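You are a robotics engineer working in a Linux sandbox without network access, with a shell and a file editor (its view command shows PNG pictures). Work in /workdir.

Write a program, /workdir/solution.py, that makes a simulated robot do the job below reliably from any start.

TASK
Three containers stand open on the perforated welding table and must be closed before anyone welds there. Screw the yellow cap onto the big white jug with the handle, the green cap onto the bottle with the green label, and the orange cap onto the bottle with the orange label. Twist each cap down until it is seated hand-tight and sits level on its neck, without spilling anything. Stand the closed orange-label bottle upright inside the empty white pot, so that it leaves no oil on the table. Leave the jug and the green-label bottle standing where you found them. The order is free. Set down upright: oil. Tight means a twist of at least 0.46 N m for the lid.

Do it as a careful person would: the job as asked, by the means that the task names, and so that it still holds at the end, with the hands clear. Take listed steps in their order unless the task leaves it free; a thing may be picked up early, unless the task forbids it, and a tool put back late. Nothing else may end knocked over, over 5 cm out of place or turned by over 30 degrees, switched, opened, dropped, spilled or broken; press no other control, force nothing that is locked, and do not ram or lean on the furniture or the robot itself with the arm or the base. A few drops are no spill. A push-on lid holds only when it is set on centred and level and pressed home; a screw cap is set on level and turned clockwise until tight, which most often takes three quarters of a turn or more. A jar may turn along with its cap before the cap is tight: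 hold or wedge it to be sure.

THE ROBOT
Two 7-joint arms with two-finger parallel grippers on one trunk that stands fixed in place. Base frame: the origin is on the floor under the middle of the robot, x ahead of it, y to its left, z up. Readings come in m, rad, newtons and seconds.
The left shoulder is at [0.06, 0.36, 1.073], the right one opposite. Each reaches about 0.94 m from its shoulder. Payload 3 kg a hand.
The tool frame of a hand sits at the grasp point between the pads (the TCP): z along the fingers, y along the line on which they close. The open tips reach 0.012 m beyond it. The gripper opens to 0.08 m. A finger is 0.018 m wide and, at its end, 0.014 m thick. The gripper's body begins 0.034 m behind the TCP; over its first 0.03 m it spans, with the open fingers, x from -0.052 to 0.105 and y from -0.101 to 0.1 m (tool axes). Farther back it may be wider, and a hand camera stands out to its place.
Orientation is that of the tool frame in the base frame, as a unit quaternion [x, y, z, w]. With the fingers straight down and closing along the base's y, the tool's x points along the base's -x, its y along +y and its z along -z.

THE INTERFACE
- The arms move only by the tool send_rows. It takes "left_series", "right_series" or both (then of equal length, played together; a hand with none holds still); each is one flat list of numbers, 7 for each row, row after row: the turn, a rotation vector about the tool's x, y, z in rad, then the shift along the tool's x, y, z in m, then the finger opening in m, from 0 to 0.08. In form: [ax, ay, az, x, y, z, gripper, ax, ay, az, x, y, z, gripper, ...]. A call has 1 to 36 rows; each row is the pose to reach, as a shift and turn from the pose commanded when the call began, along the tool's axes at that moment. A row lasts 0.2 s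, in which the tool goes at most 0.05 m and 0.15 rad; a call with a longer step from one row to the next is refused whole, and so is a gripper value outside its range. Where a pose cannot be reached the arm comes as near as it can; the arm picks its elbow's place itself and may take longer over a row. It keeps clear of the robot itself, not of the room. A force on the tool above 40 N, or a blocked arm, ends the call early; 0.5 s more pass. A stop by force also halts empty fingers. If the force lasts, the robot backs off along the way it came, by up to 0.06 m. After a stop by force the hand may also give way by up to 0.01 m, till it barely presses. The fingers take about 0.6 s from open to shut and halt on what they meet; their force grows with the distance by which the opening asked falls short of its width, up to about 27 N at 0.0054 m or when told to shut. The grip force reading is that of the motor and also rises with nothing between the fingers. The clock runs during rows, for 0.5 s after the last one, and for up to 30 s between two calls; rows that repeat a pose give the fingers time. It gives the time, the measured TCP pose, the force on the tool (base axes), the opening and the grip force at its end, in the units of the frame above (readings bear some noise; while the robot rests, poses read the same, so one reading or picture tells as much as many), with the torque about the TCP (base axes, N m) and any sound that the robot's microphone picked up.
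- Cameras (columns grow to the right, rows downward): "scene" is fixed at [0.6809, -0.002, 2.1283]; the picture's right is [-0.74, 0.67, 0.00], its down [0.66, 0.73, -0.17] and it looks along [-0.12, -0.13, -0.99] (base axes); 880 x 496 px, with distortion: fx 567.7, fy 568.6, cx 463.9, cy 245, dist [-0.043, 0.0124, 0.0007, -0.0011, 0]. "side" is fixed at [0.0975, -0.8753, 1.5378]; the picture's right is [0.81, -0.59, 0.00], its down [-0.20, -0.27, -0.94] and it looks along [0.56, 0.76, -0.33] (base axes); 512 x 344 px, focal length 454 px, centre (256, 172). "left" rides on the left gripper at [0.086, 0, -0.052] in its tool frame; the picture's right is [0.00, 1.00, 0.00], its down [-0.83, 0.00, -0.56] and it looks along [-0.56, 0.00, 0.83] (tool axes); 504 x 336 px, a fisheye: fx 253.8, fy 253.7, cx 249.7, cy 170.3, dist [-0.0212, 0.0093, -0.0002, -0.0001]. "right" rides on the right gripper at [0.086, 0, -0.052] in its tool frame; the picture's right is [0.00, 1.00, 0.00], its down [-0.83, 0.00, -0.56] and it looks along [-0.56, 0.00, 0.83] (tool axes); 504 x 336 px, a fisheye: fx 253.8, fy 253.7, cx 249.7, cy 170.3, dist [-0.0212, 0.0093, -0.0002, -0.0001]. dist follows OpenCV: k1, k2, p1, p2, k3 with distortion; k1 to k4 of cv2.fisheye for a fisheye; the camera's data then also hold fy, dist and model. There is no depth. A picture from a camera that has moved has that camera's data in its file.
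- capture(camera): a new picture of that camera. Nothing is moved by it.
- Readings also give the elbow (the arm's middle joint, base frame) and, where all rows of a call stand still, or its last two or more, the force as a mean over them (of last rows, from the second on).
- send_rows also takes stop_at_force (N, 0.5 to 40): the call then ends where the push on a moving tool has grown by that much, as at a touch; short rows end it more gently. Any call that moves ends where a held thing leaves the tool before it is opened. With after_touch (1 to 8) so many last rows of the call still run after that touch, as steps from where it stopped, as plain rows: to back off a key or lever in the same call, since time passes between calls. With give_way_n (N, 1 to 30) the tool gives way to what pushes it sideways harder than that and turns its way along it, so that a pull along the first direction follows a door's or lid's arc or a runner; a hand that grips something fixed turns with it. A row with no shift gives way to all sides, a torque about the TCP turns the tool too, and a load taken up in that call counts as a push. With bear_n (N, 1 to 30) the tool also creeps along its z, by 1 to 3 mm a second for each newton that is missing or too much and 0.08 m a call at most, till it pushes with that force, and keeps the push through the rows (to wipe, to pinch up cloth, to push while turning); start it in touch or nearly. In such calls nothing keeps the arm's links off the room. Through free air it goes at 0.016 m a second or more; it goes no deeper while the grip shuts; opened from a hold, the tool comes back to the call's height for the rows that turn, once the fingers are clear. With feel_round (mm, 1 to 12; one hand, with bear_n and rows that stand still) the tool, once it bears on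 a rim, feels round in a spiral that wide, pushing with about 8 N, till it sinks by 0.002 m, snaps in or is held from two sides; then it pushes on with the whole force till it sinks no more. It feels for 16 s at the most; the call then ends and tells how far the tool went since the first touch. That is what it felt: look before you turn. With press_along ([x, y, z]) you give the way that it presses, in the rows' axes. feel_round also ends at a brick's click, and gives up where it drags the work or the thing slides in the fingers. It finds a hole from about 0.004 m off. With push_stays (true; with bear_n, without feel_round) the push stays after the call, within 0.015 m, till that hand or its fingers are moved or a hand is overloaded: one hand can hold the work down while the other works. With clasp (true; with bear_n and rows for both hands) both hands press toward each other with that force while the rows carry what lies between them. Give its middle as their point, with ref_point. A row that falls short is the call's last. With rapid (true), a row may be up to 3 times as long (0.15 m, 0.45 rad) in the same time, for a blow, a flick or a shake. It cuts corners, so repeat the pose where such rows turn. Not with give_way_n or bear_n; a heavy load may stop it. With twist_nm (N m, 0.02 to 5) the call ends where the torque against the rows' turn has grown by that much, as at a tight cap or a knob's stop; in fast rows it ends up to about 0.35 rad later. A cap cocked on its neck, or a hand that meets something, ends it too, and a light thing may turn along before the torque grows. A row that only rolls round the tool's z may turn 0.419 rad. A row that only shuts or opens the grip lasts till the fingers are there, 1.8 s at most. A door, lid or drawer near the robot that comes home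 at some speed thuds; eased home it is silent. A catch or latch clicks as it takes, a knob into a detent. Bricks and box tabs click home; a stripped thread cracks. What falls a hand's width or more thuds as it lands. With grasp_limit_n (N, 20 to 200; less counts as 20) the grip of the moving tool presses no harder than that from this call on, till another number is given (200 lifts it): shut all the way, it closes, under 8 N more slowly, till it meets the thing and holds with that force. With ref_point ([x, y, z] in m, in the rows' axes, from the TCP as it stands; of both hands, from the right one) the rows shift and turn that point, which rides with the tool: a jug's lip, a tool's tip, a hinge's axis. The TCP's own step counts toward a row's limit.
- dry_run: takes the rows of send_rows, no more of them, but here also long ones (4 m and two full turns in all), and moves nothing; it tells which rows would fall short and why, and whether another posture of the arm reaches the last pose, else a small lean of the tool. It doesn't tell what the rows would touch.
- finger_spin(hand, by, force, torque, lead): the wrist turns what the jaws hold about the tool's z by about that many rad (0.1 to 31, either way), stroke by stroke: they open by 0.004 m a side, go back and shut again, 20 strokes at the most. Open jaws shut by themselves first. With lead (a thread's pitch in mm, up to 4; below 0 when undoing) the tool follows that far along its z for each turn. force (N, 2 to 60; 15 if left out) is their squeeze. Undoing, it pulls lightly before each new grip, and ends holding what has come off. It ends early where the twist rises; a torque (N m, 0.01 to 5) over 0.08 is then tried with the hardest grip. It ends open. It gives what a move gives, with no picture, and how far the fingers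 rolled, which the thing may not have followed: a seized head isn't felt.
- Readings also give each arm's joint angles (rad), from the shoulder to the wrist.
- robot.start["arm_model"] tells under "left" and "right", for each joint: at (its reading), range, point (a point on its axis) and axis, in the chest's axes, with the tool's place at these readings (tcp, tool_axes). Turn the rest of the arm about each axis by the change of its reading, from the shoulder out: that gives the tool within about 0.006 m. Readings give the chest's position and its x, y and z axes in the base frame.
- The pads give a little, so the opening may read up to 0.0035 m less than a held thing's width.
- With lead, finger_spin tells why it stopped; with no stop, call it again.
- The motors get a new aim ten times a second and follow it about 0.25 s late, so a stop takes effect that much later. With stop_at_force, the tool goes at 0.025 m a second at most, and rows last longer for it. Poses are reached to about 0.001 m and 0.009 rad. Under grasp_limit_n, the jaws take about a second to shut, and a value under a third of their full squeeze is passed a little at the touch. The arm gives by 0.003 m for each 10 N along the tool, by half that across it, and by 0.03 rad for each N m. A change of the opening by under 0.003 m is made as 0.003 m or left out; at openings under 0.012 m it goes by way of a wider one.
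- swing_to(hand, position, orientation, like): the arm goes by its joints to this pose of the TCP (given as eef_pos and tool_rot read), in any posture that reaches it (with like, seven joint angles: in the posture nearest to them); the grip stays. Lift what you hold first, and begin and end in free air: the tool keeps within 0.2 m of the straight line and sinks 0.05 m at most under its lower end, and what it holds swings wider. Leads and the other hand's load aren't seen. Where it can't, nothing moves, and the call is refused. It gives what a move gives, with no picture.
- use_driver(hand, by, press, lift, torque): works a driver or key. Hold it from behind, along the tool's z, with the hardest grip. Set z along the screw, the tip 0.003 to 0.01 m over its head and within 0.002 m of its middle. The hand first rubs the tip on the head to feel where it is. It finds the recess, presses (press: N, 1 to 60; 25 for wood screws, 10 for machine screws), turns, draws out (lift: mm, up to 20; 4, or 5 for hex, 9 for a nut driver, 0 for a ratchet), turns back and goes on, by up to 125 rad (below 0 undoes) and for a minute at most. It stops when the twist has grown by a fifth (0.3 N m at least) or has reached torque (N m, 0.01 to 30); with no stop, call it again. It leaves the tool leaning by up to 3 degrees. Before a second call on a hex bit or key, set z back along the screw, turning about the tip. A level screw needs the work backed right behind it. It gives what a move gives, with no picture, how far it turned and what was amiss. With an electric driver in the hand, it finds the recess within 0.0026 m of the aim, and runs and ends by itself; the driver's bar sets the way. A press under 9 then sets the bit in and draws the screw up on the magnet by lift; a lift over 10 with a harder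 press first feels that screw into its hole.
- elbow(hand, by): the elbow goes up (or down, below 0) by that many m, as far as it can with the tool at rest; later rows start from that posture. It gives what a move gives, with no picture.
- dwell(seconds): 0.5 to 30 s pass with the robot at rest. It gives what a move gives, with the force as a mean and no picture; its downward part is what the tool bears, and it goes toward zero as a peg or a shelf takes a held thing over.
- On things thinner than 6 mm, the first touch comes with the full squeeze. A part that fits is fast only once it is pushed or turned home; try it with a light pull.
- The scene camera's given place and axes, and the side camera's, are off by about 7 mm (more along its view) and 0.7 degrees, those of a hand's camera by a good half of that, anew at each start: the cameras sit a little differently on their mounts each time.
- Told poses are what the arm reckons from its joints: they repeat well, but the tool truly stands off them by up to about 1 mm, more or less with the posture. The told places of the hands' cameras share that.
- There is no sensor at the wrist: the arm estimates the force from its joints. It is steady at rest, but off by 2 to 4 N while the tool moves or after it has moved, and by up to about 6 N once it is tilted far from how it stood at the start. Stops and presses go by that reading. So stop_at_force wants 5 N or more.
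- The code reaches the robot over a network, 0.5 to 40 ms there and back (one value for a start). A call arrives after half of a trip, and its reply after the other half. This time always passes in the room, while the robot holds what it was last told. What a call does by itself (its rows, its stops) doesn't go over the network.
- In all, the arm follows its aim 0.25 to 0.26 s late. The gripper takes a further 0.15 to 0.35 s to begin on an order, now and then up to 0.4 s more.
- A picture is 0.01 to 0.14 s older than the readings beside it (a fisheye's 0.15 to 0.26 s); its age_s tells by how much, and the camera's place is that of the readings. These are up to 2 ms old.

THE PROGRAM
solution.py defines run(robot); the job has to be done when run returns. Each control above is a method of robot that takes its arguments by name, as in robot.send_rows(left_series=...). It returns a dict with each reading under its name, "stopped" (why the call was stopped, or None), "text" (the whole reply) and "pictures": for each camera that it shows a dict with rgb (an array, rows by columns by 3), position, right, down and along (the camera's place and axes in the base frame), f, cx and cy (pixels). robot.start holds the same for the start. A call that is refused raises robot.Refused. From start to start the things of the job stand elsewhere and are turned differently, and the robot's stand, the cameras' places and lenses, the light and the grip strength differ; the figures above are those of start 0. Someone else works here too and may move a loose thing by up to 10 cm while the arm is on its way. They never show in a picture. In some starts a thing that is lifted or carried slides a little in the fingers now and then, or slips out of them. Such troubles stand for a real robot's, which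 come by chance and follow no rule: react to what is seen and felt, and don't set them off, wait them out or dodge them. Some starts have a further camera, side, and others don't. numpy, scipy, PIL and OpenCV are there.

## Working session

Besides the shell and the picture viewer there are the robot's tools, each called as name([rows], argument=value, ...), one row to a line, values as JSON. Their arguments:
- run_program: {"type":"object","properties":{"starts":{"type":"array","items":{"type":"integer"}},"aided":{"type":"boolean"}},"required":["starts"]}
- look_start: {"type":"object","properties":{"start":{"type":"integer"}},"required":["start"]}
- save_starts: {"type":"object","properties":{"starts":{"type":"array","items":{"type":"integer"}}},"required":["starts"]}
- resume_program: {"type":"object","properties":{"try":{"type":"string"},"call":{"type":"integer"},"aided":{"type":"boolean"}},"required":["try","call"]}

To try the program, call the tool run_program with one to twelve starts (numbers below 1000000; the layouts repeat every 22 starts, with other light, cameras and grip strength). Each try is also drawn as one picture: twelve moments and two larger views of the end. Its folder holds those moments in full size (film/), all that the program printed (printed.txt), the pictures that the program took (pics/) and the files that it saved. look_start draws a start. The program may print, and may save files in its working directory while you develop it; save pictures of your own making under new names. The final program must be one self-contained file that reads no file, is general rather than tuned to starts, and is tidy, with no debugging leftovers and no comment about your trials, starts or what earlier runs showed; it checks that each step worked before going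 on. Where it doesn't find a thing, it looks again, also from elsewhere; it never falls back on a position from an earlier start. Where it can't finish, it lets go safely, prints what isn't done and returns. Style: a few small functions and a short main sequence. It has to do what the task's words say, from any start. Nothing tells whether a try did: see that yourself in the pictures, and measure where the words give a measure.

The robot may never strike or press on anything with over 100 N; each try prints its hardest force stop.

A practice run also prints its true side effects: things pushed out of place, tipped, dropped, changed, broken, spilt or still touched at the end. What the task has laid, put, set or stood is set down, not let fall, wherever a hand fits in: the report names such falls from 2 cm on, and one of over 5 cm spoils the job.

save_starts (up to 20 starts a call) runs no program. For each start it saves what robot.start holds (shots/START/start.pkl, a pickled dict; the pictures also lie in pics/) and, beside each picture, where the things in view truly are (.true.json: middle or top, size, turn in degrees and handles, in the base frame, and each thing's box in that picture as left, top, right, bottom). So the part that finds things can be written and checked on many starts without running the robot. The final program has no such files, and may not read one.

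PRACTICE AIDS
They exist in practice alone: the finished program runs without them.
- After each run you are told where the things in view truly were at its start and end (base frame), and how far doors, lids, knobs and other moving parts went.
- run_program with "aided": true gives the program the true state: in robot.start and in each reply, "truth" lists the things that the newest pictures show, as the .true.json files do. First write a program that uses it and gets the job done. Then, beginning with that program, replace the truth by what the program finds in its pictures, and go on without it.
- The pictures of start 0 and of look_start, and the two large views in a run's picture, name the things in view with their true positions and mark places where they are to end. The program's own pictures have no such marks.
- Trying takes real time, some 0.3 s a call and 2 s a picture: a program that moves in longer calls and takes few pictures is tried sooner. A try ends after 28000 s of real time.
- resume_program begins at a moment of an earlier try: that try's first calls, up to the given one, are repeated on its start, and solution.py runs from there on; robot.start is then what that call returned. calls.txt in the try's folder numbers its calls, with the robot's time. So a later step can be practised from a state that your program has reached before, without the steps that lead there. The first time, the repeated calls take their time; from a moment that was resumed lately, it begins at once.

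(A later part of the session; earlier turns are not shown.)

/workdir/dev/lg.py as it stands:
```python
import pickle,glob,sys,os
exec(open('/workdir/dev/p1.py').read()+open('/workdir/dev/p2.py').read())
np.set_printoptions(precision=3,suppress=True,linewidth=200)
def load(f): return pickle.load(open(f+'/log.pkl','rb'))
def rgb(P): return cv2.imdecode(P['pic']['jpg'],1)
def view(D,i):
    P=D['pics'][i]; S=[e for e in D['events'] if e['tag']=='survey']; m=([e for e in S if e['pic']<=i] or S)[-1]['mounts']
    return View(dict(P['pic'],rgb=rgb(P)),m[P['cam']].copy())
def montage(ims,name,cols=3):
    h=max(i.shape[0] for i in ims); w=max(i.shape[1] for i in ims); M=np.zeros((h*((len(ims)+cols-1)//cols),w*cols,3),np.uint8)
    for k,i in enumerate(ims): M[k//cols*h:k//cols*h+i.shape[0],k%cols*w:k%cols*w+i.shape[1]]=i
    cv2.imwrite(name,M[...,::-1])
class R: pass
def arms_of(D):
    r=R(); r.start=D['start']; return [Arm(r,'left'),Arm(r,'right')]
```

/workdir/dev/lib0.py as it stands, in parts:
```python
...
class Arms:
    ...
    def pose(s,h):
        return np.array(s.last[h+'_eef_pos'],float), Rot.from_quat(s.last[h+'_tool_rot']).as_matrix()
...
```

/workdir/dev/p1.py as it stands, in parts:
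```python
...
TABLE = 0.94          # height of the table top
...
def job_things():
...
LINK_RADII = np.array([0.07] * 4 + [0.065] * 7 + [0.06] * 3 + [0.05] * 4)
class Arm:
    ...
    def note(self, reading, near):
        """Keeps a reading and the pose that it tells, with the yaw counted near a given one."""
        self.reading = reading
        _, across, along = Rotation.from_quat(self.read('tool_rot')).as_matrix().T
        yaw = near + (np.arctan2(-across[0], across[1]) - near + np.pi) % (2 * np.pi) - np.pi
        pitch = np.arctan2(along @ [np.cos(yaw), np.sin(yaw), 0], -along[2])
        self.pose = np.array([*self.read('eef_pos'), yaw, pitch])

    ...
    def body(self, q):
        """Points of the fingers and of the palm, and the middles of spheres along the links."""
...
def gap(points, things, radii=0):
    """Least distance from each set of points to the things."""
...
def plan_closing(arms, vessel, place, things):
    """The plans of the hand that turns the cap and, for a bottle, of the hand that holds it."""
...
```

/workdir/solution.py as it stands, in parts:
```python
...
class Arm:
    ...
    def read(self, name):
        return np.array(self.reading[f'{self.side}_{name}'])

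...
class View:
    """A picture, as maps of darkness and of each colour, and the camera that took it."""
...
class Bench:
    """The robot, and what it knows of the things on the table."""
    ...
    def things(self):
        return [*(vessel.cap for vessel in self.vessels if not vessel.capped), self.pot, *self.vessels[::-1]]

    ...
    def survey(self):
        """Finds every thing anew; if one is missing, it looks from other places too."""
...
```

```bash
cd /workdir/runs; ls 040_start207 040_start207/film; ls 040_start207/pics | grep png | tr '\n' ' '; echo; grep -c . 040_start207/calls.txt; sed -n '150,420p' 040_start207/calls.txt | awk '{printf "%s:%s:%s ", $1,$2,substr($4,1,3)}'; cat 040_start207/pics/$(ls 040_start207/pics | grep json | sed -n 25p)
```

```text
040_start207:
calls.txt
film
film.png
pics
printed.txt
solution.py

040_start207/film:
00_0s.png
01_34s.png
02_82s.png
03_119s.png
04_166s.png
05_245s.png
06_333s.png
07_490s.png
08_575s.png
09_672s.png
10_793s.png
11_919s.png
000_left.png 000_right.png 000_scene.png 000_side.png 006_scene.png 008_left.png 011_left.png 015_left.png 018_left.png 023_right.png 027_right.png 030_right.png 034_right.png 046_right.png 055_right.png 072_right.png 161_scene.png 163_left.png 166_left.png 169_left.png 173_left.png 177_right.png 181_right.png 184_right.png 187_right.png 214_right.png 236_right.png 248_scene.png 250_left.png 253_left.png 256_left.png 259_left.png 264_right.png 267_right.png 270_right.png 273_right.png 294_left.png 315_left.png 327_scene.png 329_left.png 332_left.png 335_left.png 338_left.png 341_right.png 345_right.png 348_right.png 351_right.png 363_right.png 371_right.png 386_left.png 401_scene.png 403_left.png 406_left.png 409_left.png 412_left.png 416_right.png 420_right.png 423_right.png 426_right.png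 438_left.png 452_scene.png 454_left.png 457_left.png 460_left.png 463_left.png 467_right.png 470_right.png 473_right.png 477_right.png 486_left.png 496_right.png 586_left.png 607_scene.png 609_left.png 612_left.png 615_left.png 618_left.png 621_right.png 624_right.png 627_right.png 630_right.png 643_left.png 651_left.png 665_right.png 675_left.png 763_left.png 782_scene.png 784_left.png 787_left.png 790_left.png 793_left.png 797_right.png 800_right.png 803_right.png 806_right.png 
760
150:170.5:sen 151:172.1:swi 152:173.1:dwe 153:173.1:cap 154:175.5:sen 155:176.5:dwe 156:176.5:cap 157:179.0:sen 158:180.1:dwe 159:180.1:cap 160:183.0:sen 161:184.0:dwe 162:184.0:cap 163:187.3:sen 164:192.5:dry 165:193.4:dry 166:194.2:dry 167:195.0:dry 168:195.9:dry 169:196.7:dry 170:197.5:dry 171:198.3:dry 172:198.8:dry 173:199.2:dry 174:200.1:dry 175:200.2:dry 176:201.0:dry 177:201.1:dry 178:201.2:dry 179:201.3:dry 180:201.5:dry 181:201.8:dry 182:202.1:dry 183:202.4:dry 184:205.3:sen 185:206.7:sen 186:207.7:dwe 187:207.7:cap 188:208.7:sen 189:210.3:sen 190:211.4:sen 191:212.1:sen 192:212.8:sen 193:214.5:sen 194:215.5:dwe 195:217.5:sen 196:219.4:sen 197:220.4:dwe 198:221.2:sen 199:221.9:sen 200:223.2:sen 201:226.1:sen 202:226.9:dry 203:229.2:sen 204:231.1:sen 205:232.1:dwe 206:232.1:cap 207:232.9:sen 208:234.5:sen 209:236.2:sen 210:237.9:sen 211:238.9:dwe 212:239.6:sen 213:240.6:dwe 214:241.7:sen 215:242.8:sen 216:245.2:sen 217:245.2:cap 218:246.3:dwe 219:246.3:cap 220:248.7:sen 221:249.7:dwe 222:249.7:cap 223:252.3:sen 224:253.3:dwe 225:253.3:cap 226:256.2:sen 227:257.2:dwe 228:257.2:cap 229:260.4:sen 230:262.0:swi 231:263.0:dwe 232:263.0:cap 233:265.4:sen 234:266.4:dwe 235:266.4:cap 236:268.9:sen 237:269.9:dwe 238:269.9:cap 239:272.9:sen 240:273.9:dwe 241:273.9:cap 242:277.1:sen 243:278.9:swi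 244:284.1:dry 245:284.5:dry 246:285.0:dry 247:285.8:dry 248:286.6:dry 249:287.0:dry 250:287.1:dry 251:287.2:dry 252:287.2:dry 253:287.6:dry 254:287.9:dry 255:288.3:dry 256:288.6:dry 257:291.4:sen 258:293.3:sen 259:294.3:dwe 260:294.3:cap 261:295.2:sen 262:297.6:sen 263:300.0:sen 264:300.7:sen 265:301.4:sen 266:302.3:sen 267:303.3:dwe 268:305.4:sen 269:307.0:sen 270:308.0:dwe 271:308.9:sen 272:309.7:sen 273:310.8:sen 274:313.5:sen 275:314.0:dry 276:314.4:dry 277:317.1:sen 278:319.0:sen 279:320.0:dwe 280:320.0:cap 281:320.8:sen 282:322.4:sen 283:324.0:sen 284:325.2:sen 285:326.2:dwe 286:326.9:sen 287:327.9:dwe 288:329.1:sen 289:330.8:sen 290:333.5:sen 291:333.5:cap 292:334.6:dwe 293:334.6:cap 294:337.1:sen 295:338.1:dwe 296:338.1:cap 297:340.9:sen 298:341.9:dwe 299:341.9:cap 300:344.8:sen 301:345.8:dwe 302:345.8:cap 303:349.7:sen 304:350.8:dwe 305:350.8:cap 306:353.1:sen 307:354.1:dwe 308:354.1:cap 309:356.7:sen 310:357.7:dwe 311:357.7:cap 312:360.7:sen 313:361.7:dwe 314:361.8:cap 315:365.7:sen 316:368.1:swi 317:374.0:dry 318:374.1:dry 319:374.1:dry 320:374.2:dry 321:375.0:dry 322:377.3:sen 323:379.2:sen 324:380.2:dwe 325:380.2:cap 326:381.2:sen 327:382.7:sen 328:383.9:sen 329:385.6:sen 330:386.5:sen 331:387.6:sen 332:388.6:dwe 333:388.6:cap 334:389.4:sen 335:390.1:sen 336:391.1:dwe 337:393.2:sen 338:394.3:sen 339:395.3:dwe 340:396.0:sen 341:396.8:sen 342:398.1:sen 343:400.8:sen 344:403.9:sen 345:407.6:sen 346:408.6:dwe 347:408.6:cap 348:410.6:sen 349:411.7:sen 350:412.9:sen 351:415.5:sen 352:416.5:dwe 353:417.2:sen 354:418.2:dwe 355:418.9:sen 356:420.6:sen 357:421.5:sen 358:423.5:sen 359:426.8:sen 360:429.8:sen 361:429.8:cap 362:430.9:dwe 363:430.9:cap 364:433.2:sen 365:434.2:dwe 366:434.2:cap 367:436.8:sen 368:437.8:dwe 369:437.8:cap 370:440.8:sen 371:441.8:dwe 372:441.8:cap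 373:445.7:sen 374:448.9:swi 375:449.9:dwe 376:449.9:cap 377:452.4:sen 378:453.4:dwe 379:453.4:cap 380:456.0:sen 381:457.0:dwe 382:457.0:cap 383:460.2:sen 384:461.2:dwe 385:461.2:cap 386:464.4:sen 387:468.8:dry 388:469.2:dry 389:469.3:dry 390:469.4:dry 391:469.4:dry 392:469.9:dry 393:470.3:dry 394:472.8:sen 395:474.7:sen 396:475.7:dwe 397:475.7:cap 398:476.5:sen 399:478.1:sen 400:479.8:sen 401:480.5:sen 402:481.2:sen 403:482.9:sen 404:483.9:dwe 405:484.6:sen 406:485.6:dwe 407:486.6:sen 408:487.5:sen 409:490.0:sen 410:490.0:cap 411:491.1:dwe 412:491.1:cap 413:493.5:sen 414:494.5:dwe 415:494.5:cap 416:497.0:sen 417:498.0:dwe 418:498.0:cap 419:501.0:sen 420:502.0:dwe {"position": [0.5398, 0.0314, 1.4146], "right": [0.9329, 0.3601, -0.0022], "down": [0.3566, -0.923, 0.1446], "along": [0.05, -0.1357, -0.9895], "f": 253.8, "cx": 249.7, "cy": 170.3, "fy": 253.7, "dist": [-0.0212, 0.0093, -0.0002, -0.0001], "model": "fisheye", "age_s": 0.217}
```

View /workdir/runs/040_start207/film.png

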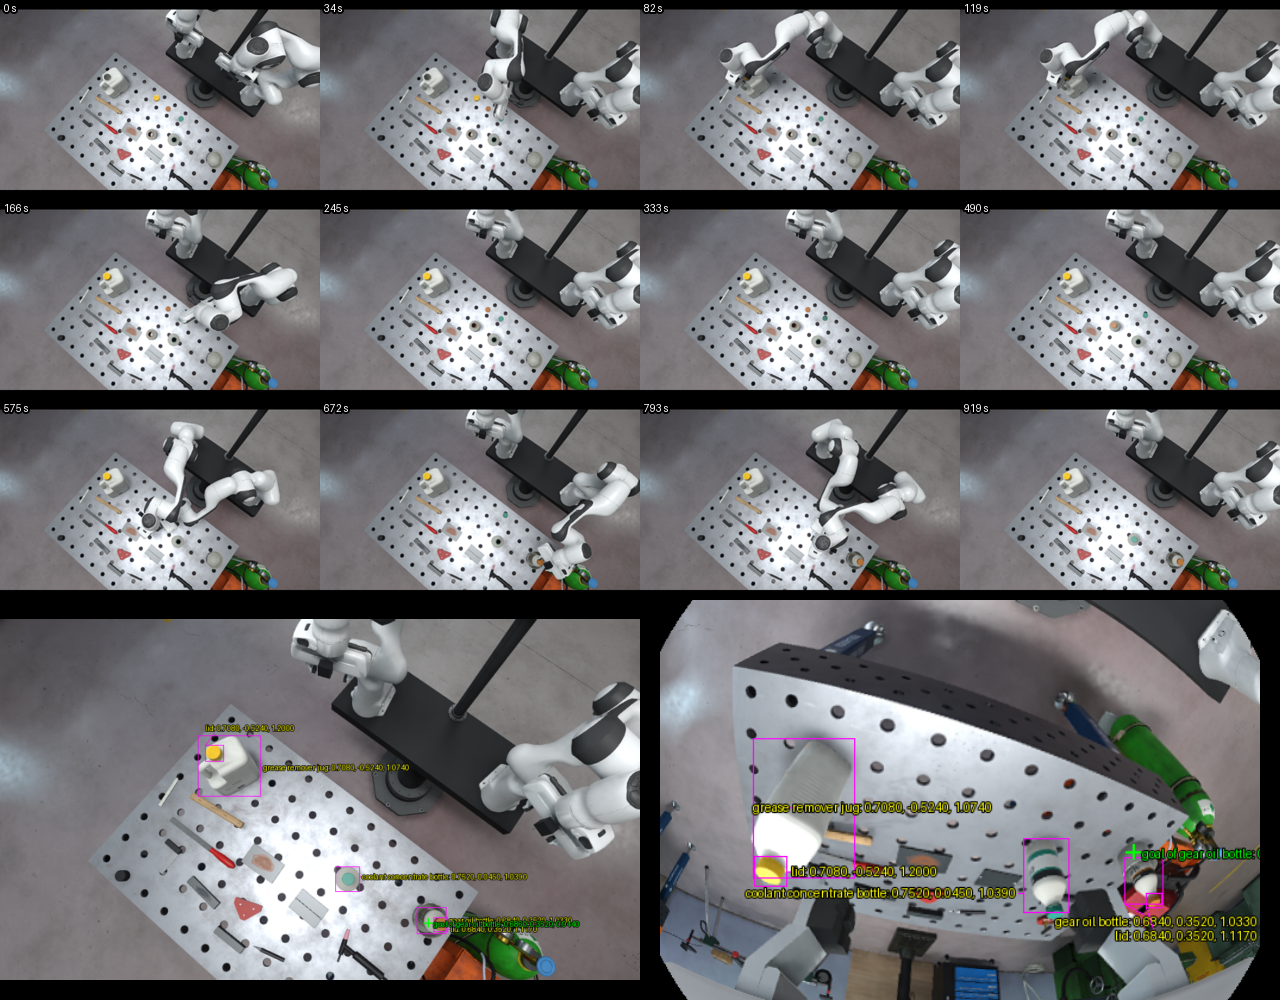

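```bash
cd /workdir/dev; cat > a13.py <<'E'
from lg import *
import json
d='/workdir/runs/040_start207/pics/'
ims=[cv2.resize(cv2.imread(d+f'{n}_scene.png')[150:496,280:700,::-1],None,fx=1.0,fy=1.0) for n in (161,248,327,401,452,607)]
montage(ims,'m.png',3)
montage([cv2.imread(d+n+'.png')[...,::-1] for n in ('236_right','315_left','363_right','386_left','438_left','486_left')],'m2.png',3)
src=open('/workdir/solution.py').read(); exec(src)
D=load('/workdir/runs/039_start141'); r=R(); r.start=D['start']; b=Bench(r)
names=sorted(f[:-4] for f in os.listdir(d) if f.endswith('png') and f[:3]!='000')
def V(n):
    p=json.load(open(d+n+'.json')); p['rgb']=cv2.imread(d+n+'.png')[...,::-1].copy(); return View(p,b.mounts[n[4:]])
for i,n in enumerate(names):
    if 'scene' in n:
        b.tour=lambda l:[V(m) for m in names[i:i+9]]
        b.survey(); print(n,[int(v.capped) for v in b.vessels],{t.name[:8]:None if t.place is None else t.place[:2].round(4).tolist() for t in b.things()})
for n in ('386_left','486_left'): print(n,open(d+n+'.json').read()[:170])
E
OMP_NUM_THREADS=1 python3 a13.py
```

```text
006_scene [0, 0, 0] {'yellow c': [0.5892, -0.2407], 'orange c': [0.5991, -0.1202], 'green ca': [0.599, 0.0], 'pot': [0.6838, 0.3534], 'green-la': [0.7517, 0.0464], 'orange-l': [0.8173, -0.0917], 'jug': [0.7084, -0.5249]}
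161_scene [1, 0, 0] {'orange c': [0.5988, -0.12], 'green ca': [0.5988, 0.0002], 'pot': [0.6836, 0.3538], 'green-la': [0.7521, 0.0463], 'orange-l': [0.8177, -0.092], 'jug': [0.7064, -0.5234]}
248_scene [1, 0, 0] {'orange c': [0.6046, -0.1183], 'green ca': [0.5986, 0.0002], 'pot': [0.6838, 0.3537], 'green-la': [0.752, 0.0461], 'orange-l': [0.7608, -0.1107], 'jug': [0.7064, -0.5234]}
327_scene [1, 0, 0] {'orange c': [0.6046, -0.1183], 'green ca': [0.5768, 0.0208], 'pot': [0.6839, 0.3539], 'green-la': [0.746, 0.0744], 'orange-l': [0.7609, -0.1107], 'jug': [0.7066, -0.5235]}
401_scene [1, 1, 0] {'green ca': [0.5782, 0.0203], 'pot': [0.6839, 0.3536], 'green-la': [0.7459, 0.0744], 'orange-l': [0.7595, -0.1106], 'jug': [0.7067, -0.5234]}
452_scene [1, 1, 0] {'green ca': [0.5575, 0.0105], 'pot': [0.6839, 0.3538], 'green-la': [0.7458, 0.0742], 'orange-l': [0.7596, -0.1109], 'jug': [0.7067, -0.5233]}
607_scene [1, 1, 0] {'green ca': [0.5576, 0.0105], 'pot': [0.6859, 0.3539], 'green-la': [0.7461, 0.0741], 'orange-l': [0.6842, 0.353], 'jug': [0.7069, -0.5231]}
782_scene [1, 1, 1] {'pot': [0.6859, 0.3531], 'green-la': [0.7506, 0.0449], 'orange-l': [0.6842, 0.3528], 'jug': [0.7068, -0.5231]}
386_left {"position": [0.778, -0.1149, 1.3874], "right": [-0.2542, -0.9671, -0.0021], "down": [-0.9528, 0.2508, -0.1711], "along": [0.166, -0.0415, -0.9853], "f": 253.8, "cx": 249
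486_left {"position": [0.7769, -0.1161, 1.3883], "right": [-0.254, -0.9672, 0.0032], "down": [-0.9522, 0.2495, -0.1759], "along": [0.1692, -0.0477, -0.9844], "f": 253.8, "cx": 249
```

View /workdir/dev/m.png

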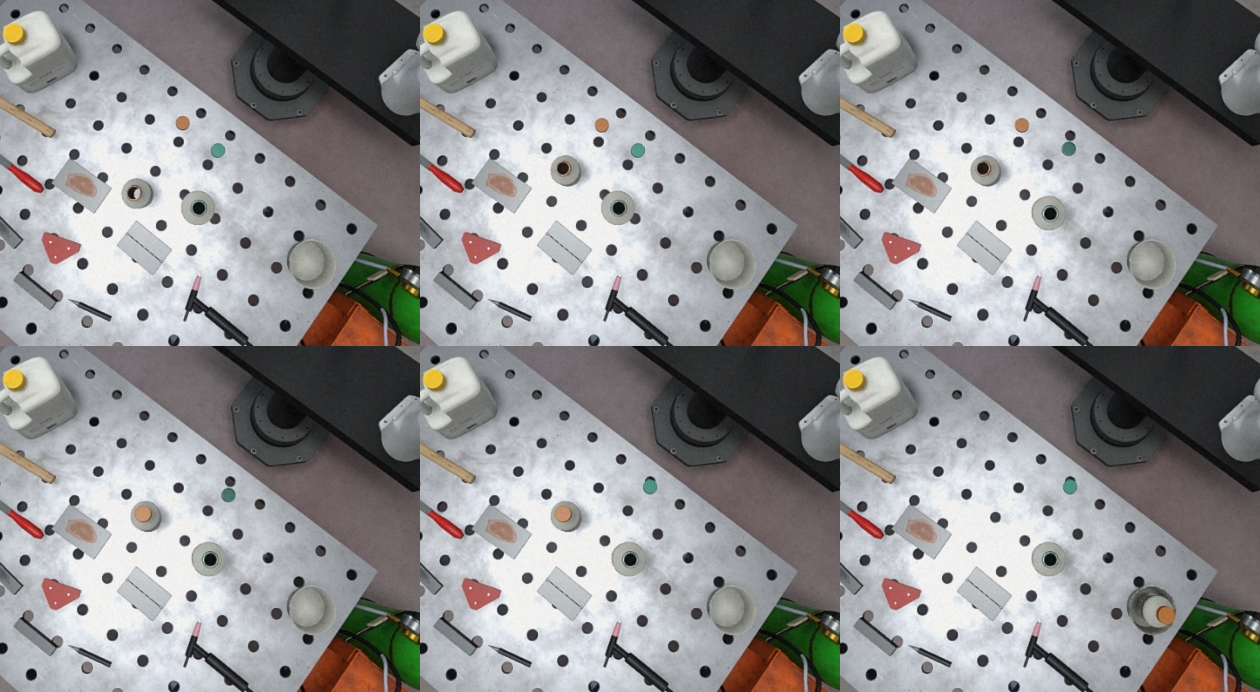

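View /workdir/dev/m2.png

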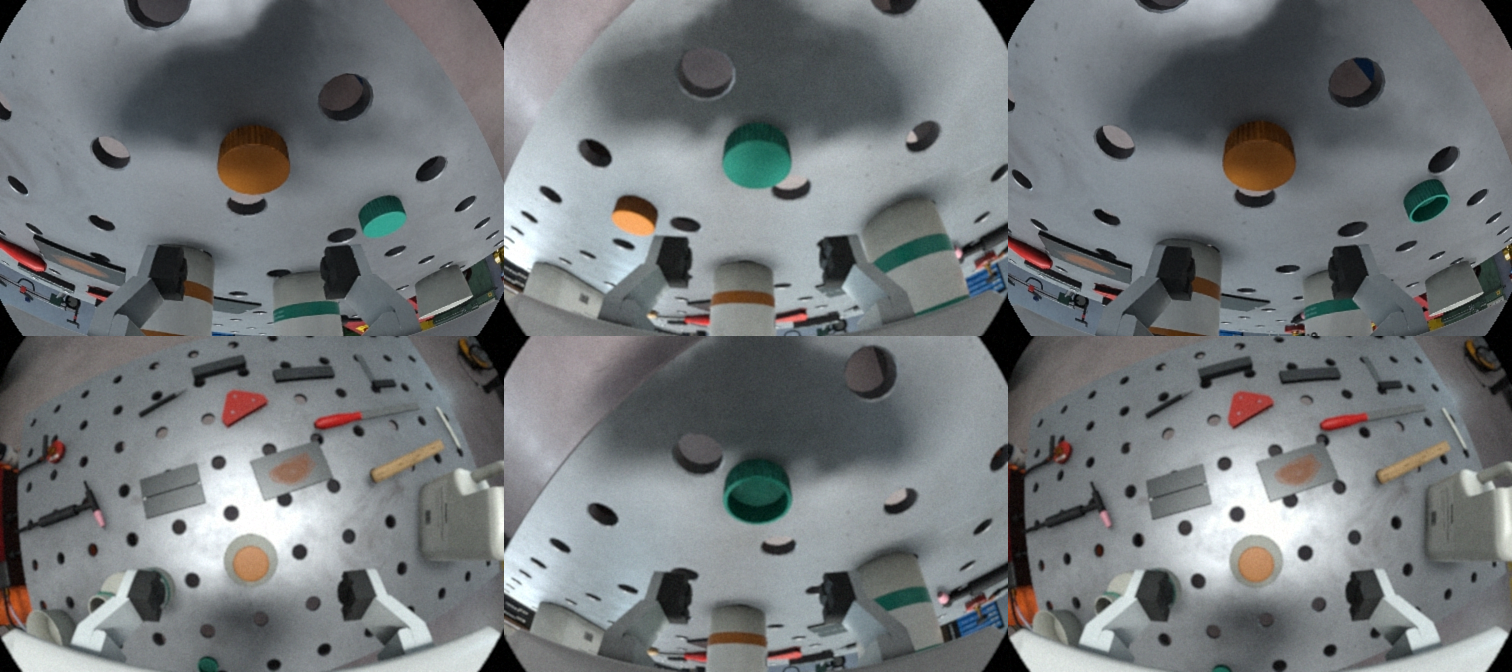

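```bash
cd /workdir/dev; cat > a14.py <<'E'
from lg import *
Arm.can_follow=lambda s,p:True
# state of the blocked hold
D=load('/workdir/runs/039_start141'); arms=arms_of(D); jug,oil,cool,pot=job_things()
for t,p in ((jug,(0.7066,-0.5235)),(oil,(0.7609,-0.1107)),(cool,(0.746,0.0744)),(pot,(0.6839,0.3539)),(cool.cap,(0.5768,0.0208))): t.place=np.array([*p,TABLE])
jug.yaw=np.radians(158)
for cp in ((0.5768,0.0208),(0.5575,0.0105),(0.6,0.0)):
    cool.cap.place=np.array([*cp,TABLE])
    tw,ho=plan_closing(arms,oil,oil.place,[jug,cool,pot,cool.cap]); L=ho.arm.body(ho.posture[None])[2][0]
    print(cp,ho.arm.side,np.degrees(ho.path[2,3]),'q',ho.posture,'\n cap gap',np.array([gap(l[None],[cool.cap],r) for l,r in zip(L,LINK_RADII)])[7:]*1000,'\n table',(L[:,2]-LINK_RADII-TABLE)[7:]*1000)
print(L[7:])
print('real holds')
rows=[]
for f in sorted(glob.glob('/workdir/runs/03[0789]_start*/log.pkl')):
    D=load(f); arms={a.side:a for a in arms_of(D)}; E=D['events']; S=None
    for i,e in enumerate(E):
        if e['tag']=='survey': S=e
        if e['tag']=='hold' and e['pic']+1<len(D['pics']):
            rd=D['pics'][e['pic']+1]['read']; a=arms[e['arm']]; q=np.array(rd[e['arm']+'_joint angles'])
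            a.note(rd,0); L=a.body(q[None])[2][0]; jug,oil,cool,pot=job_things(); g=1
            if 'orange' in e['name'] and S['places'].get('green cap') is not None:
                cool.cap.place=S['places']['green cap']; g=gap(L,[cool.cap],LINK_RADII)
            t=L[:,2]-LINK_RADII-TABLE
            rows.append((round(t.min()*1000),t.argmin(),round(g*1000),f.split('/')[-2],e['name'][:3],e['arm'],round(np.degrees(a.pose[3])),q))
for r in sorted(rows,key=lambda r:min(r[0],r[2]))[:16]: print(*r)
print(len(rows))
E
OMP_NUM_THREADS=1 python3 a14.py
```

```text
(0.5768, 0.0208) left -195.0 q [ 0.868  0.749 -0.297  1.456 -2.477  0.641 -0.345] 
 cap gap [212.99  173.364 137.745 108.208  64.622  88.101 126.726  49.237  39.231  36.653  41.875] 
 table [174.5   155.784 137.068 118.352  80.622 100.892 121.162  28.     28.     28.     27.999]
(0.5575, 0.0105) left -195.0 q [ 0.868  0.749 -0.297  1.456 -2.477  0.641 -0.345] 
 cap gap [204.519 165.662 131.343 103.985  64.808  86.045 120.649  48.667  34.409  27.399  28.541] 
 table [174.5   155.784 137.068 118.352  80.622 100.892 121.162  28.     28.     28.     27.999]
(0.6, 0.0) left -195.0 q [ 0.868  0.749 -0.297  1.456 -2.477  0.641 -0.345] 
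 cap gap [230.963 188.729 149.36  114.611  65.854  87.475 122.552  30.71   27.41   32.298  44.771] 
 table [174.5   155.784 137.068 118.352  80.622 100.892 121.162  28.     28.     28.     27.999]
[[ 0.401  0.075  1.179]
 [ 0.439  0.051  1.161]
 [ 0.477  0.027  1.142]
 [ 0.516  0.003  1.123]
 [ 0.576  0.028  1.081]
 [ 0.562 -0.027  1.101]
 [ 0.547 -0.081  1.121]
 [ 0.609 -0.07   1.018]
 [ 0.58  -0.062  1.018]
 [ 0.551 -0.055  1.018]
 [ 0.522 -0.047  1.018]]
real holdsTraceback (most recent call last):
  File "/workdir/dev/a14.py", line 15, in <module>
    D=load(f); arms={a.side:a for a in arms_of(D)}; E=D['events']; S=None
  File "/workdir/dev/lg.py", line 4, in load
    def load(f): return pickle.load(open(f+'/log.pkl','rb'))
                                    ~~~~^^^^^^^^^^^^^^^^^^^
NotADirectoryError: [Errno 20] Not a directory: '/workdir/runs/030_start120/log.pkl/log.pkl'
```

```bash
cd /workdir/dev; sed -i 's/    D=load(f); arms=/    D=load(f[:-8]); arms=/' a14.py; OMP_NUM_THREADS=1 python3 a14.py | sed -n '/real holds/,$p'; python3 - <<'E'
import pickle,numpy as np
D=pickle.load(open('/workdir/runs/039_start141/log.pkl','rb')); m=D['start']['arm_model']['left']
print(np.round(m['range'],2)); print(np.round(m['point'],3))
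E
```

```text
real holds
27 17 17 037_start126 ora right 150 [ 0.843  0.447 -0.126  1.986 -1.785  1.325 -0.674]
28 14 18 030_start126 ora right 150 [ 0.667  0.438  0.077  1.997 -1.831  1.393 -0.688]
27 14 25 037_start129 ora left -165 [ 0.841  0.7    0.03   1.573 -1.881  1.248 -0.822]
27 17 88 030_start124 ora left -150 [ 0.855  0.545  0.206  1.847 -1.656  1.637 -0.761]
27 11 160 030_start128 ora left -150 [ 0.927  0.749 -0.045  1.494 -1.642  1.431 -0.892]
27 17 28 030_start129 ora left -165 [ 1.25   0.775 -0.524  1.557 -1.611  1.005 -0.785]
27 14 36 037_start121 ora right -165 [ 0.557  0.468  0.126  1.915 -2.609  0.906 -0.408]
27 17 87 037_start127 ora left -165 [ 0.883  0.644  0.024  1.665 -1.864  1.285 -0.794]
27 11 162 037_start128 ora left -150 [ 0.927  0.747 -0.04   1.497 -1.644  1.435 -0.885]
27 14 58 038_start132 ora left 165 [ 0.929  0.684 -0.143  1.562 -2.321  0.799 -0.536]
27 17 28 038_start141 ora left 165 [ 0.881  0.745 -0.305  1.468 -2.464  0.651 -0.344]
27 17 96 039_start151 ora left 165 [ 1.279  0.607 -0.297  1.728 -2.101  0.923 -0.572]
27 17 147 039_start159 ora left 165 [ 1.218  0.473 -0.129  1.927 -2.122  1.072 -0.571]
28 14 29 030_start120 ora right -180 [ 0.824  0.651 -0.183  1.63  -2.194  0.876 -0.59 ]
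28 14 96 030_start122 ora left -180 [ 0.831  0.667 -0.14   1.602 -2.152  0.906 -0.639]
28 17 93 030_start123 ora left -135 [ 0.66   0.497  0.225  1.923 -1.59   1.7   -0.731]
82
[[-2.86  2.86]
 [-1.73  1.73]
 [-2.86  2.86]
 [ 0.1   3.04]
 [-2.86  2.86]
 [-0.58  3.12]
 [-3.65  2.08]]
[[ 0.06   0.36   0.   ]
 [ 0.06   0.36   0.   ]
 [-0.003  0.39   0.308]
 [ 0.062  0.343  0.326]
 [ 0.328  0.146  0.537]
 [ 0.328  0.146  0.537]
 [ 0.4    0.094  0.43 ]]
```

```bash
cd /workdir; cat > solution.py <<'E'
import numpy as np
def show(r):
    print({k:(np.round(v,3).tolist() if not isinstance(v,str) else v) for k,v in r.items() if k.startswith('left_') or k=='time_s'}, r.get('stopped'))
def run(robot):
    print(robot.start['text'][:400]); show(robot.start); print('arm_model' in robot.start)
    robot.capture(camera='scene'); robot.capture(camera='right')
    for _ in range(4):
        show(robot.send_rows(left_series=[0,0,0,0.02,0,0,0.08,0,0,0,0.04,0,0,0.08]))
E
```

```text
(no output)
```

resume_program(try="040_start207", call=351)

```text
start 207: the program ran to its end; ended at 419 s after 6 calls; force stops 0; side effects: none; picture: runs/041_start207/film.png
truly, at the start (base frame, m): grease remover jug middle [0.709, -0.525, 1.074], turned -14.0 degrees; coolant concentrate bottle middle [0.753, 0.046, 1.039], turned 52.0 degrees; gear oil bottle middle [0.818, -0.092, 1.029], turned 29.0 degrees; drip pot top [0.686, 0.352, 0.944], turned 139.0 degrees
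truly, at the end (base frame, m): grease remover jug middle [0.708, -0.524, 1.074], turned -22.0 degrees; coolant concentrate bottle middle [0.747, 0.074, 1.039], turned 52.0 degrees; gear oil bottle middle [0.76, -0.111, 1.029], turned 29.0 degrees; drip pot top [0.686, 0.352, 0.944], turned 139.0 degrees; lid middle [0.76, -0.111, 1.116], turned -72.0 degrees; steel plate middle [0.896, -0.228, 0.944], turned -86.0 degrees; tacked weld coupon middle [0.916, 0.002, 0.943], turned -90.0 degrees; lid middle [0.58, 0.02, 0.948], turned -163.0 degrees; welding magnet middle [1.058, -0.167, 0.948], turned -70.0 degrees; lid middle [0.708, -0.524, 1.2], turned -6.0 degrees
time_s: 415.5
left_eef_pos: [0.7531, -0.109, 1.0598]
left_tool_rot: [0.698, -0.091, 0.705, 0.093]
left_contact_force: [2.1, -1.3, 2.7]
left_wrist_torque: [-0.2, 0.47, 0.24]
left_gripper_width: 0.08
left_grasp_force: 0.1
left_joint angles: [1.431, 1.688, -1.693, 1.569, -0.147, -0.4, -1.278]
left_elbow: [0.1852, 0.06, 1.046]
right_eef_pos: [0.3599, -0.3296, 1.401]
right_tool_rot: [-0.176, 0.983, 0.0
{'time_s': 415.5, 'left_eef_pos': [0.753, -0.109, 1.06], 'left_tool_rot': [0.698, -0.091, 0.705, 0.093], 'left_contact_force': [2.1, -1.3, 2.7], 'left_wrist_torque': [-0.2, 0.47, 0.24], 'left_gripper_width': 0.08, 'left_grasp_force': 0.1, 'left_joint angles': [1.431, 1.688, -1.693, 1.569, -0.147, -0.4, -1.278], 'left_elbow': [0.185, 0.06, 1.046]} stopped in row 2 (left hand): the arm was blocked (forearm on something outside); the commanded pose is now the measured one
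True
{'time_s': 416.6, 'left_eef_pos': [0.753, -0.109, 1.098], 'left_tool_rot': [0.698, -0.091, 0.704, 0.093], 'left_contact_force': [2.0, -2.2, 1.3], 'left_wrist_torque': [-0.31, 0.18, 0.21], 'left_gripper_width': 0.08, 'left_grasp_force': 0.1, 'left_joint angles': [1.431, 1.585, -1.682, 1.562, -0.229, -0.405, -1.304], 'left_elbow': [0.185, 0.058, 1.078]} None
{'time_s': 417.5, 'left_eef_pos': [0.752, -0.109, 1.138], 'left_tool_rot': [0.699, -0.092, 0.703, 0.093], 'left_contact_force': [2.6, -1.1, 1.1], 'left_wrist_torque': [-0.31, 0.13, 0.17], 'left_gripper_width': 0.08, 'left_grasp_force': 0.0, 'left_joint angles': [1.429, 1.475, -1.669, 1.545, -0.314, -0.398, -1.328], 'left_elbow': [0.186, 0.061, 1.111]} None
{'time_s': 418.4, 'left_eef_pos': [0.752, -0.109, 1.178], 'left_tool_rot': [0.699, -0.092, 0.703, 0.093], 'left_contact_force': [2.7, -0.8, 1.0], 'left_wrist_torque': [-0.26, 0.19, 0.17], 'left_gripper_width': 0.08, 'left_grasp_force': 0.1, 'left_joint angles': [1.422, 1.36, -1.646, 1.511, -0.405, -0.375, -1.356], 'left_elbow': [0.187, 0.068, 1.145]} None
{'time_s': 419.3, 'left_eef_pos': [0.752, -0.109, 1.219], 'left_tool_rot': [0.698, -0.092, 0.704, 0.093], 'left_contact_force': [2.9, -2.6, 0.3], 'left_wrist_torque': [-0.35, 0.05, 0.39], 'left_gripper_width': 0.08, 'left_grasp_force': 0.0, 'left_joint angles': [1.414, 1.234, -1.607, 1.468, -0.501, -0.337, -1.389], 'left_elbow': [0.188, 0.079, 1.18]} None
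```

```bash
cd /workdir; cp dev/final_v1.py solution.py; ls runs | tail -2
```

```text
040_start211
041_start207
```

```bash
cd /workdir/dev; cat > a15.py <<'E'
from lg import *
rows=[]; other=[]
for f in sorted(glob.glob('/workdir/runs/0[23]*_start*/log.pkl')):
    if int(f.split('/')[-2][:3])<27: continue
    D=load(f[:-8])
    if 'events' not in D: continue
    E=D['events']; hp=set()
    for i,e in enumerate(E):
        if e['tag']=='hold' and e['pic']+1<len(D['pics']):
            s=e['arm']; r0,r1=D['pics'][e['pic']]['read'],D['pics'][e['pic']+1]['read']; hp|={(e['pic'],s),(e['pic']+1,s)}
            rows.append((r1[s+'_joint angles'][5],f.split('/')[-2],e['name'][:3],s,'look',np.array(r0[s+'_joint angles']),r0[s+'_elbow'][2],'hold',np.array(r1[s+'_joint angles']),r1[s+'_elbow'][2]))
    for i,P in enumerate(D['pics']):
        s=P['cam']
        if s!='scene' and (i,s) not in hp and P['read']: other.append((P['read'][s+'_elbow'][2],f.split('/')[-2],i,s,np.array(P['read'][s+'_joint angles']),np.array(P['read'][s+'_eef_pos'])))
np.set_printoptions(precision=2)
print(len(rows))
for r in sorted(rows,key=lambda r:r[0])[:14]: print(*r[1:])
print('lowest elbows in holds')
for r in sorted(rows,key=lambda r:r[-1])[:6]: print(*r[1:])
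print('largest |q3|')
for r in sorted(rows,key=lambda r:-abs(r[-2][2]))[:5]: print(*r[1:])
print('others',len(other))
for r in sorted(other,key=lambda r:r[0])[:5]: print(*r)
for r in sorted(other,key=lambda r:-abs(r[4][2]))[:5]: print(*r)
for r in sorted(other,key=lambda r:r[4][5])[:5]: print(*r)
E
OMP_NUM_THREADS=1 python3 a15.py; cd /workdir; cat > solution.py <<'E'
import numpy as np
def show(r):
    print(r['time_s'],np.round(r['left_eef_pos'],3),np.round(r['left_joint angles'],2),np.round(r['left_elbow'],3), r.get('stopped'))
def run(robot):
    show(robot.send_rows(left_series=[v for x in (0.03,0.06,0.09,0.128) for v in (0,0,0,x,0,0,0.08)]))
    for _ in range(2):
        r=robot.elbow(hand='left',by=0.25); show(r); print(r['text'][-200:])
    show(robot.send_rows(left_series=[v for x in (0.04,0.08,0.12) for v in (0,0,0,x,0,0,0.08)]))
    r=robot.dwell(seconds=0.5)
    show(robot.swing_to(hand='left',position=list(r['left_eef_pos']),orientation=list(r['left_tool_rot']),like=[0.868,0.749,-0.297,1.456,-2.477,0.641,-0.345]))
E
```

```text
Traceback (most recent call last):
  File "/workdir/dev/a15.py", line 14, in <module>
    if s!='scene' and (i,s) not in hp and P['read']: other.append((P['read'][s+'_elbow'][2],f.split('/')[-2],i,s,np.array(P['read'][s+'_joint angles']),np.array(P['read'][s+'_eef_pos'])))
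                                                                   ~~~~~~~~~^^^^^^^^^^^^
KeyError: 'side_elbow'
```

resume_program(try="040_start207", call=351)

```text
start 207: the program ran to its end; ended at 428 s after 6 calls; force stops 0; side effects: none; picture: runs/042_start207/film.png
truly, at the start (base frame, m): grease remover jug middle [0.709, -0.525, 1.074], turned -14.0 degrees; coolant concentrate bottle middle [0.753, 0.046, 1.039], turned 52.0 degrees; gear oil bottle middle [0.818, -0.092, 1.029], turned 29.0 degrees; drip pot top [0.686, 0.352, 0.944], turned 139.0 degrees
truly, at the end (base frame, m): 
416.8 [ 0.751 -0.109  1.187] [ 1.42  1.33 -1.64  1.51 -0.42 -0.37 -1.36] [0.186 0.069 1.153] None
419.5 [ 0.752 -0.109  1.186] [ 1.2   0.95 -0.76  1.34  0.89 -0.48 -3.34] [0.217 0.108 1.209] None
-0.07, -0.384, 1.372]
chest position: [-0.0001, -0.0001, 1.0729]
chest axes: [[1.0, 0.0, 0.0001], [0.0, 1.0, 0.0], [-0.0001, 0.0, 1.0]]
hardest press of base, trunk or arm so far: 44 N
stops so far: 1
420.5 [ 0.752 -0.109  1.186] [ 1.12  0.91 -0.6   1.3   0.94 -0.52 -3.5 ] [0.228 0.118 1.214] None
w: [-0.07, -0.384, 1.372]
chest position: [0.0, -0.0002, 1.0729]
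chest axes: [[1.0, 0.0, 0.0], [0.0, 1.0, 0.0001], [0.0, -0.0001, 1.0]]
hardest press of base, trunk or arm so far: 44 N
stops so far: 1
422.4 [ 0.751 -0.109  1.306] [ 1.35  0.97 -1.14  1.25  1.   -0.16 -3.27] [0.195 0.103 1.222] None
428.0 [ 0.753 -0.108  1.306] [ 0.84  0.53 -0.4   1.19 -1.84  0.23 -1.09] [0.233 0.213 1.308] None
```

```bash
cd /workdir; cp dev/final_v1.py solution.py
```

```text
(no output)
```

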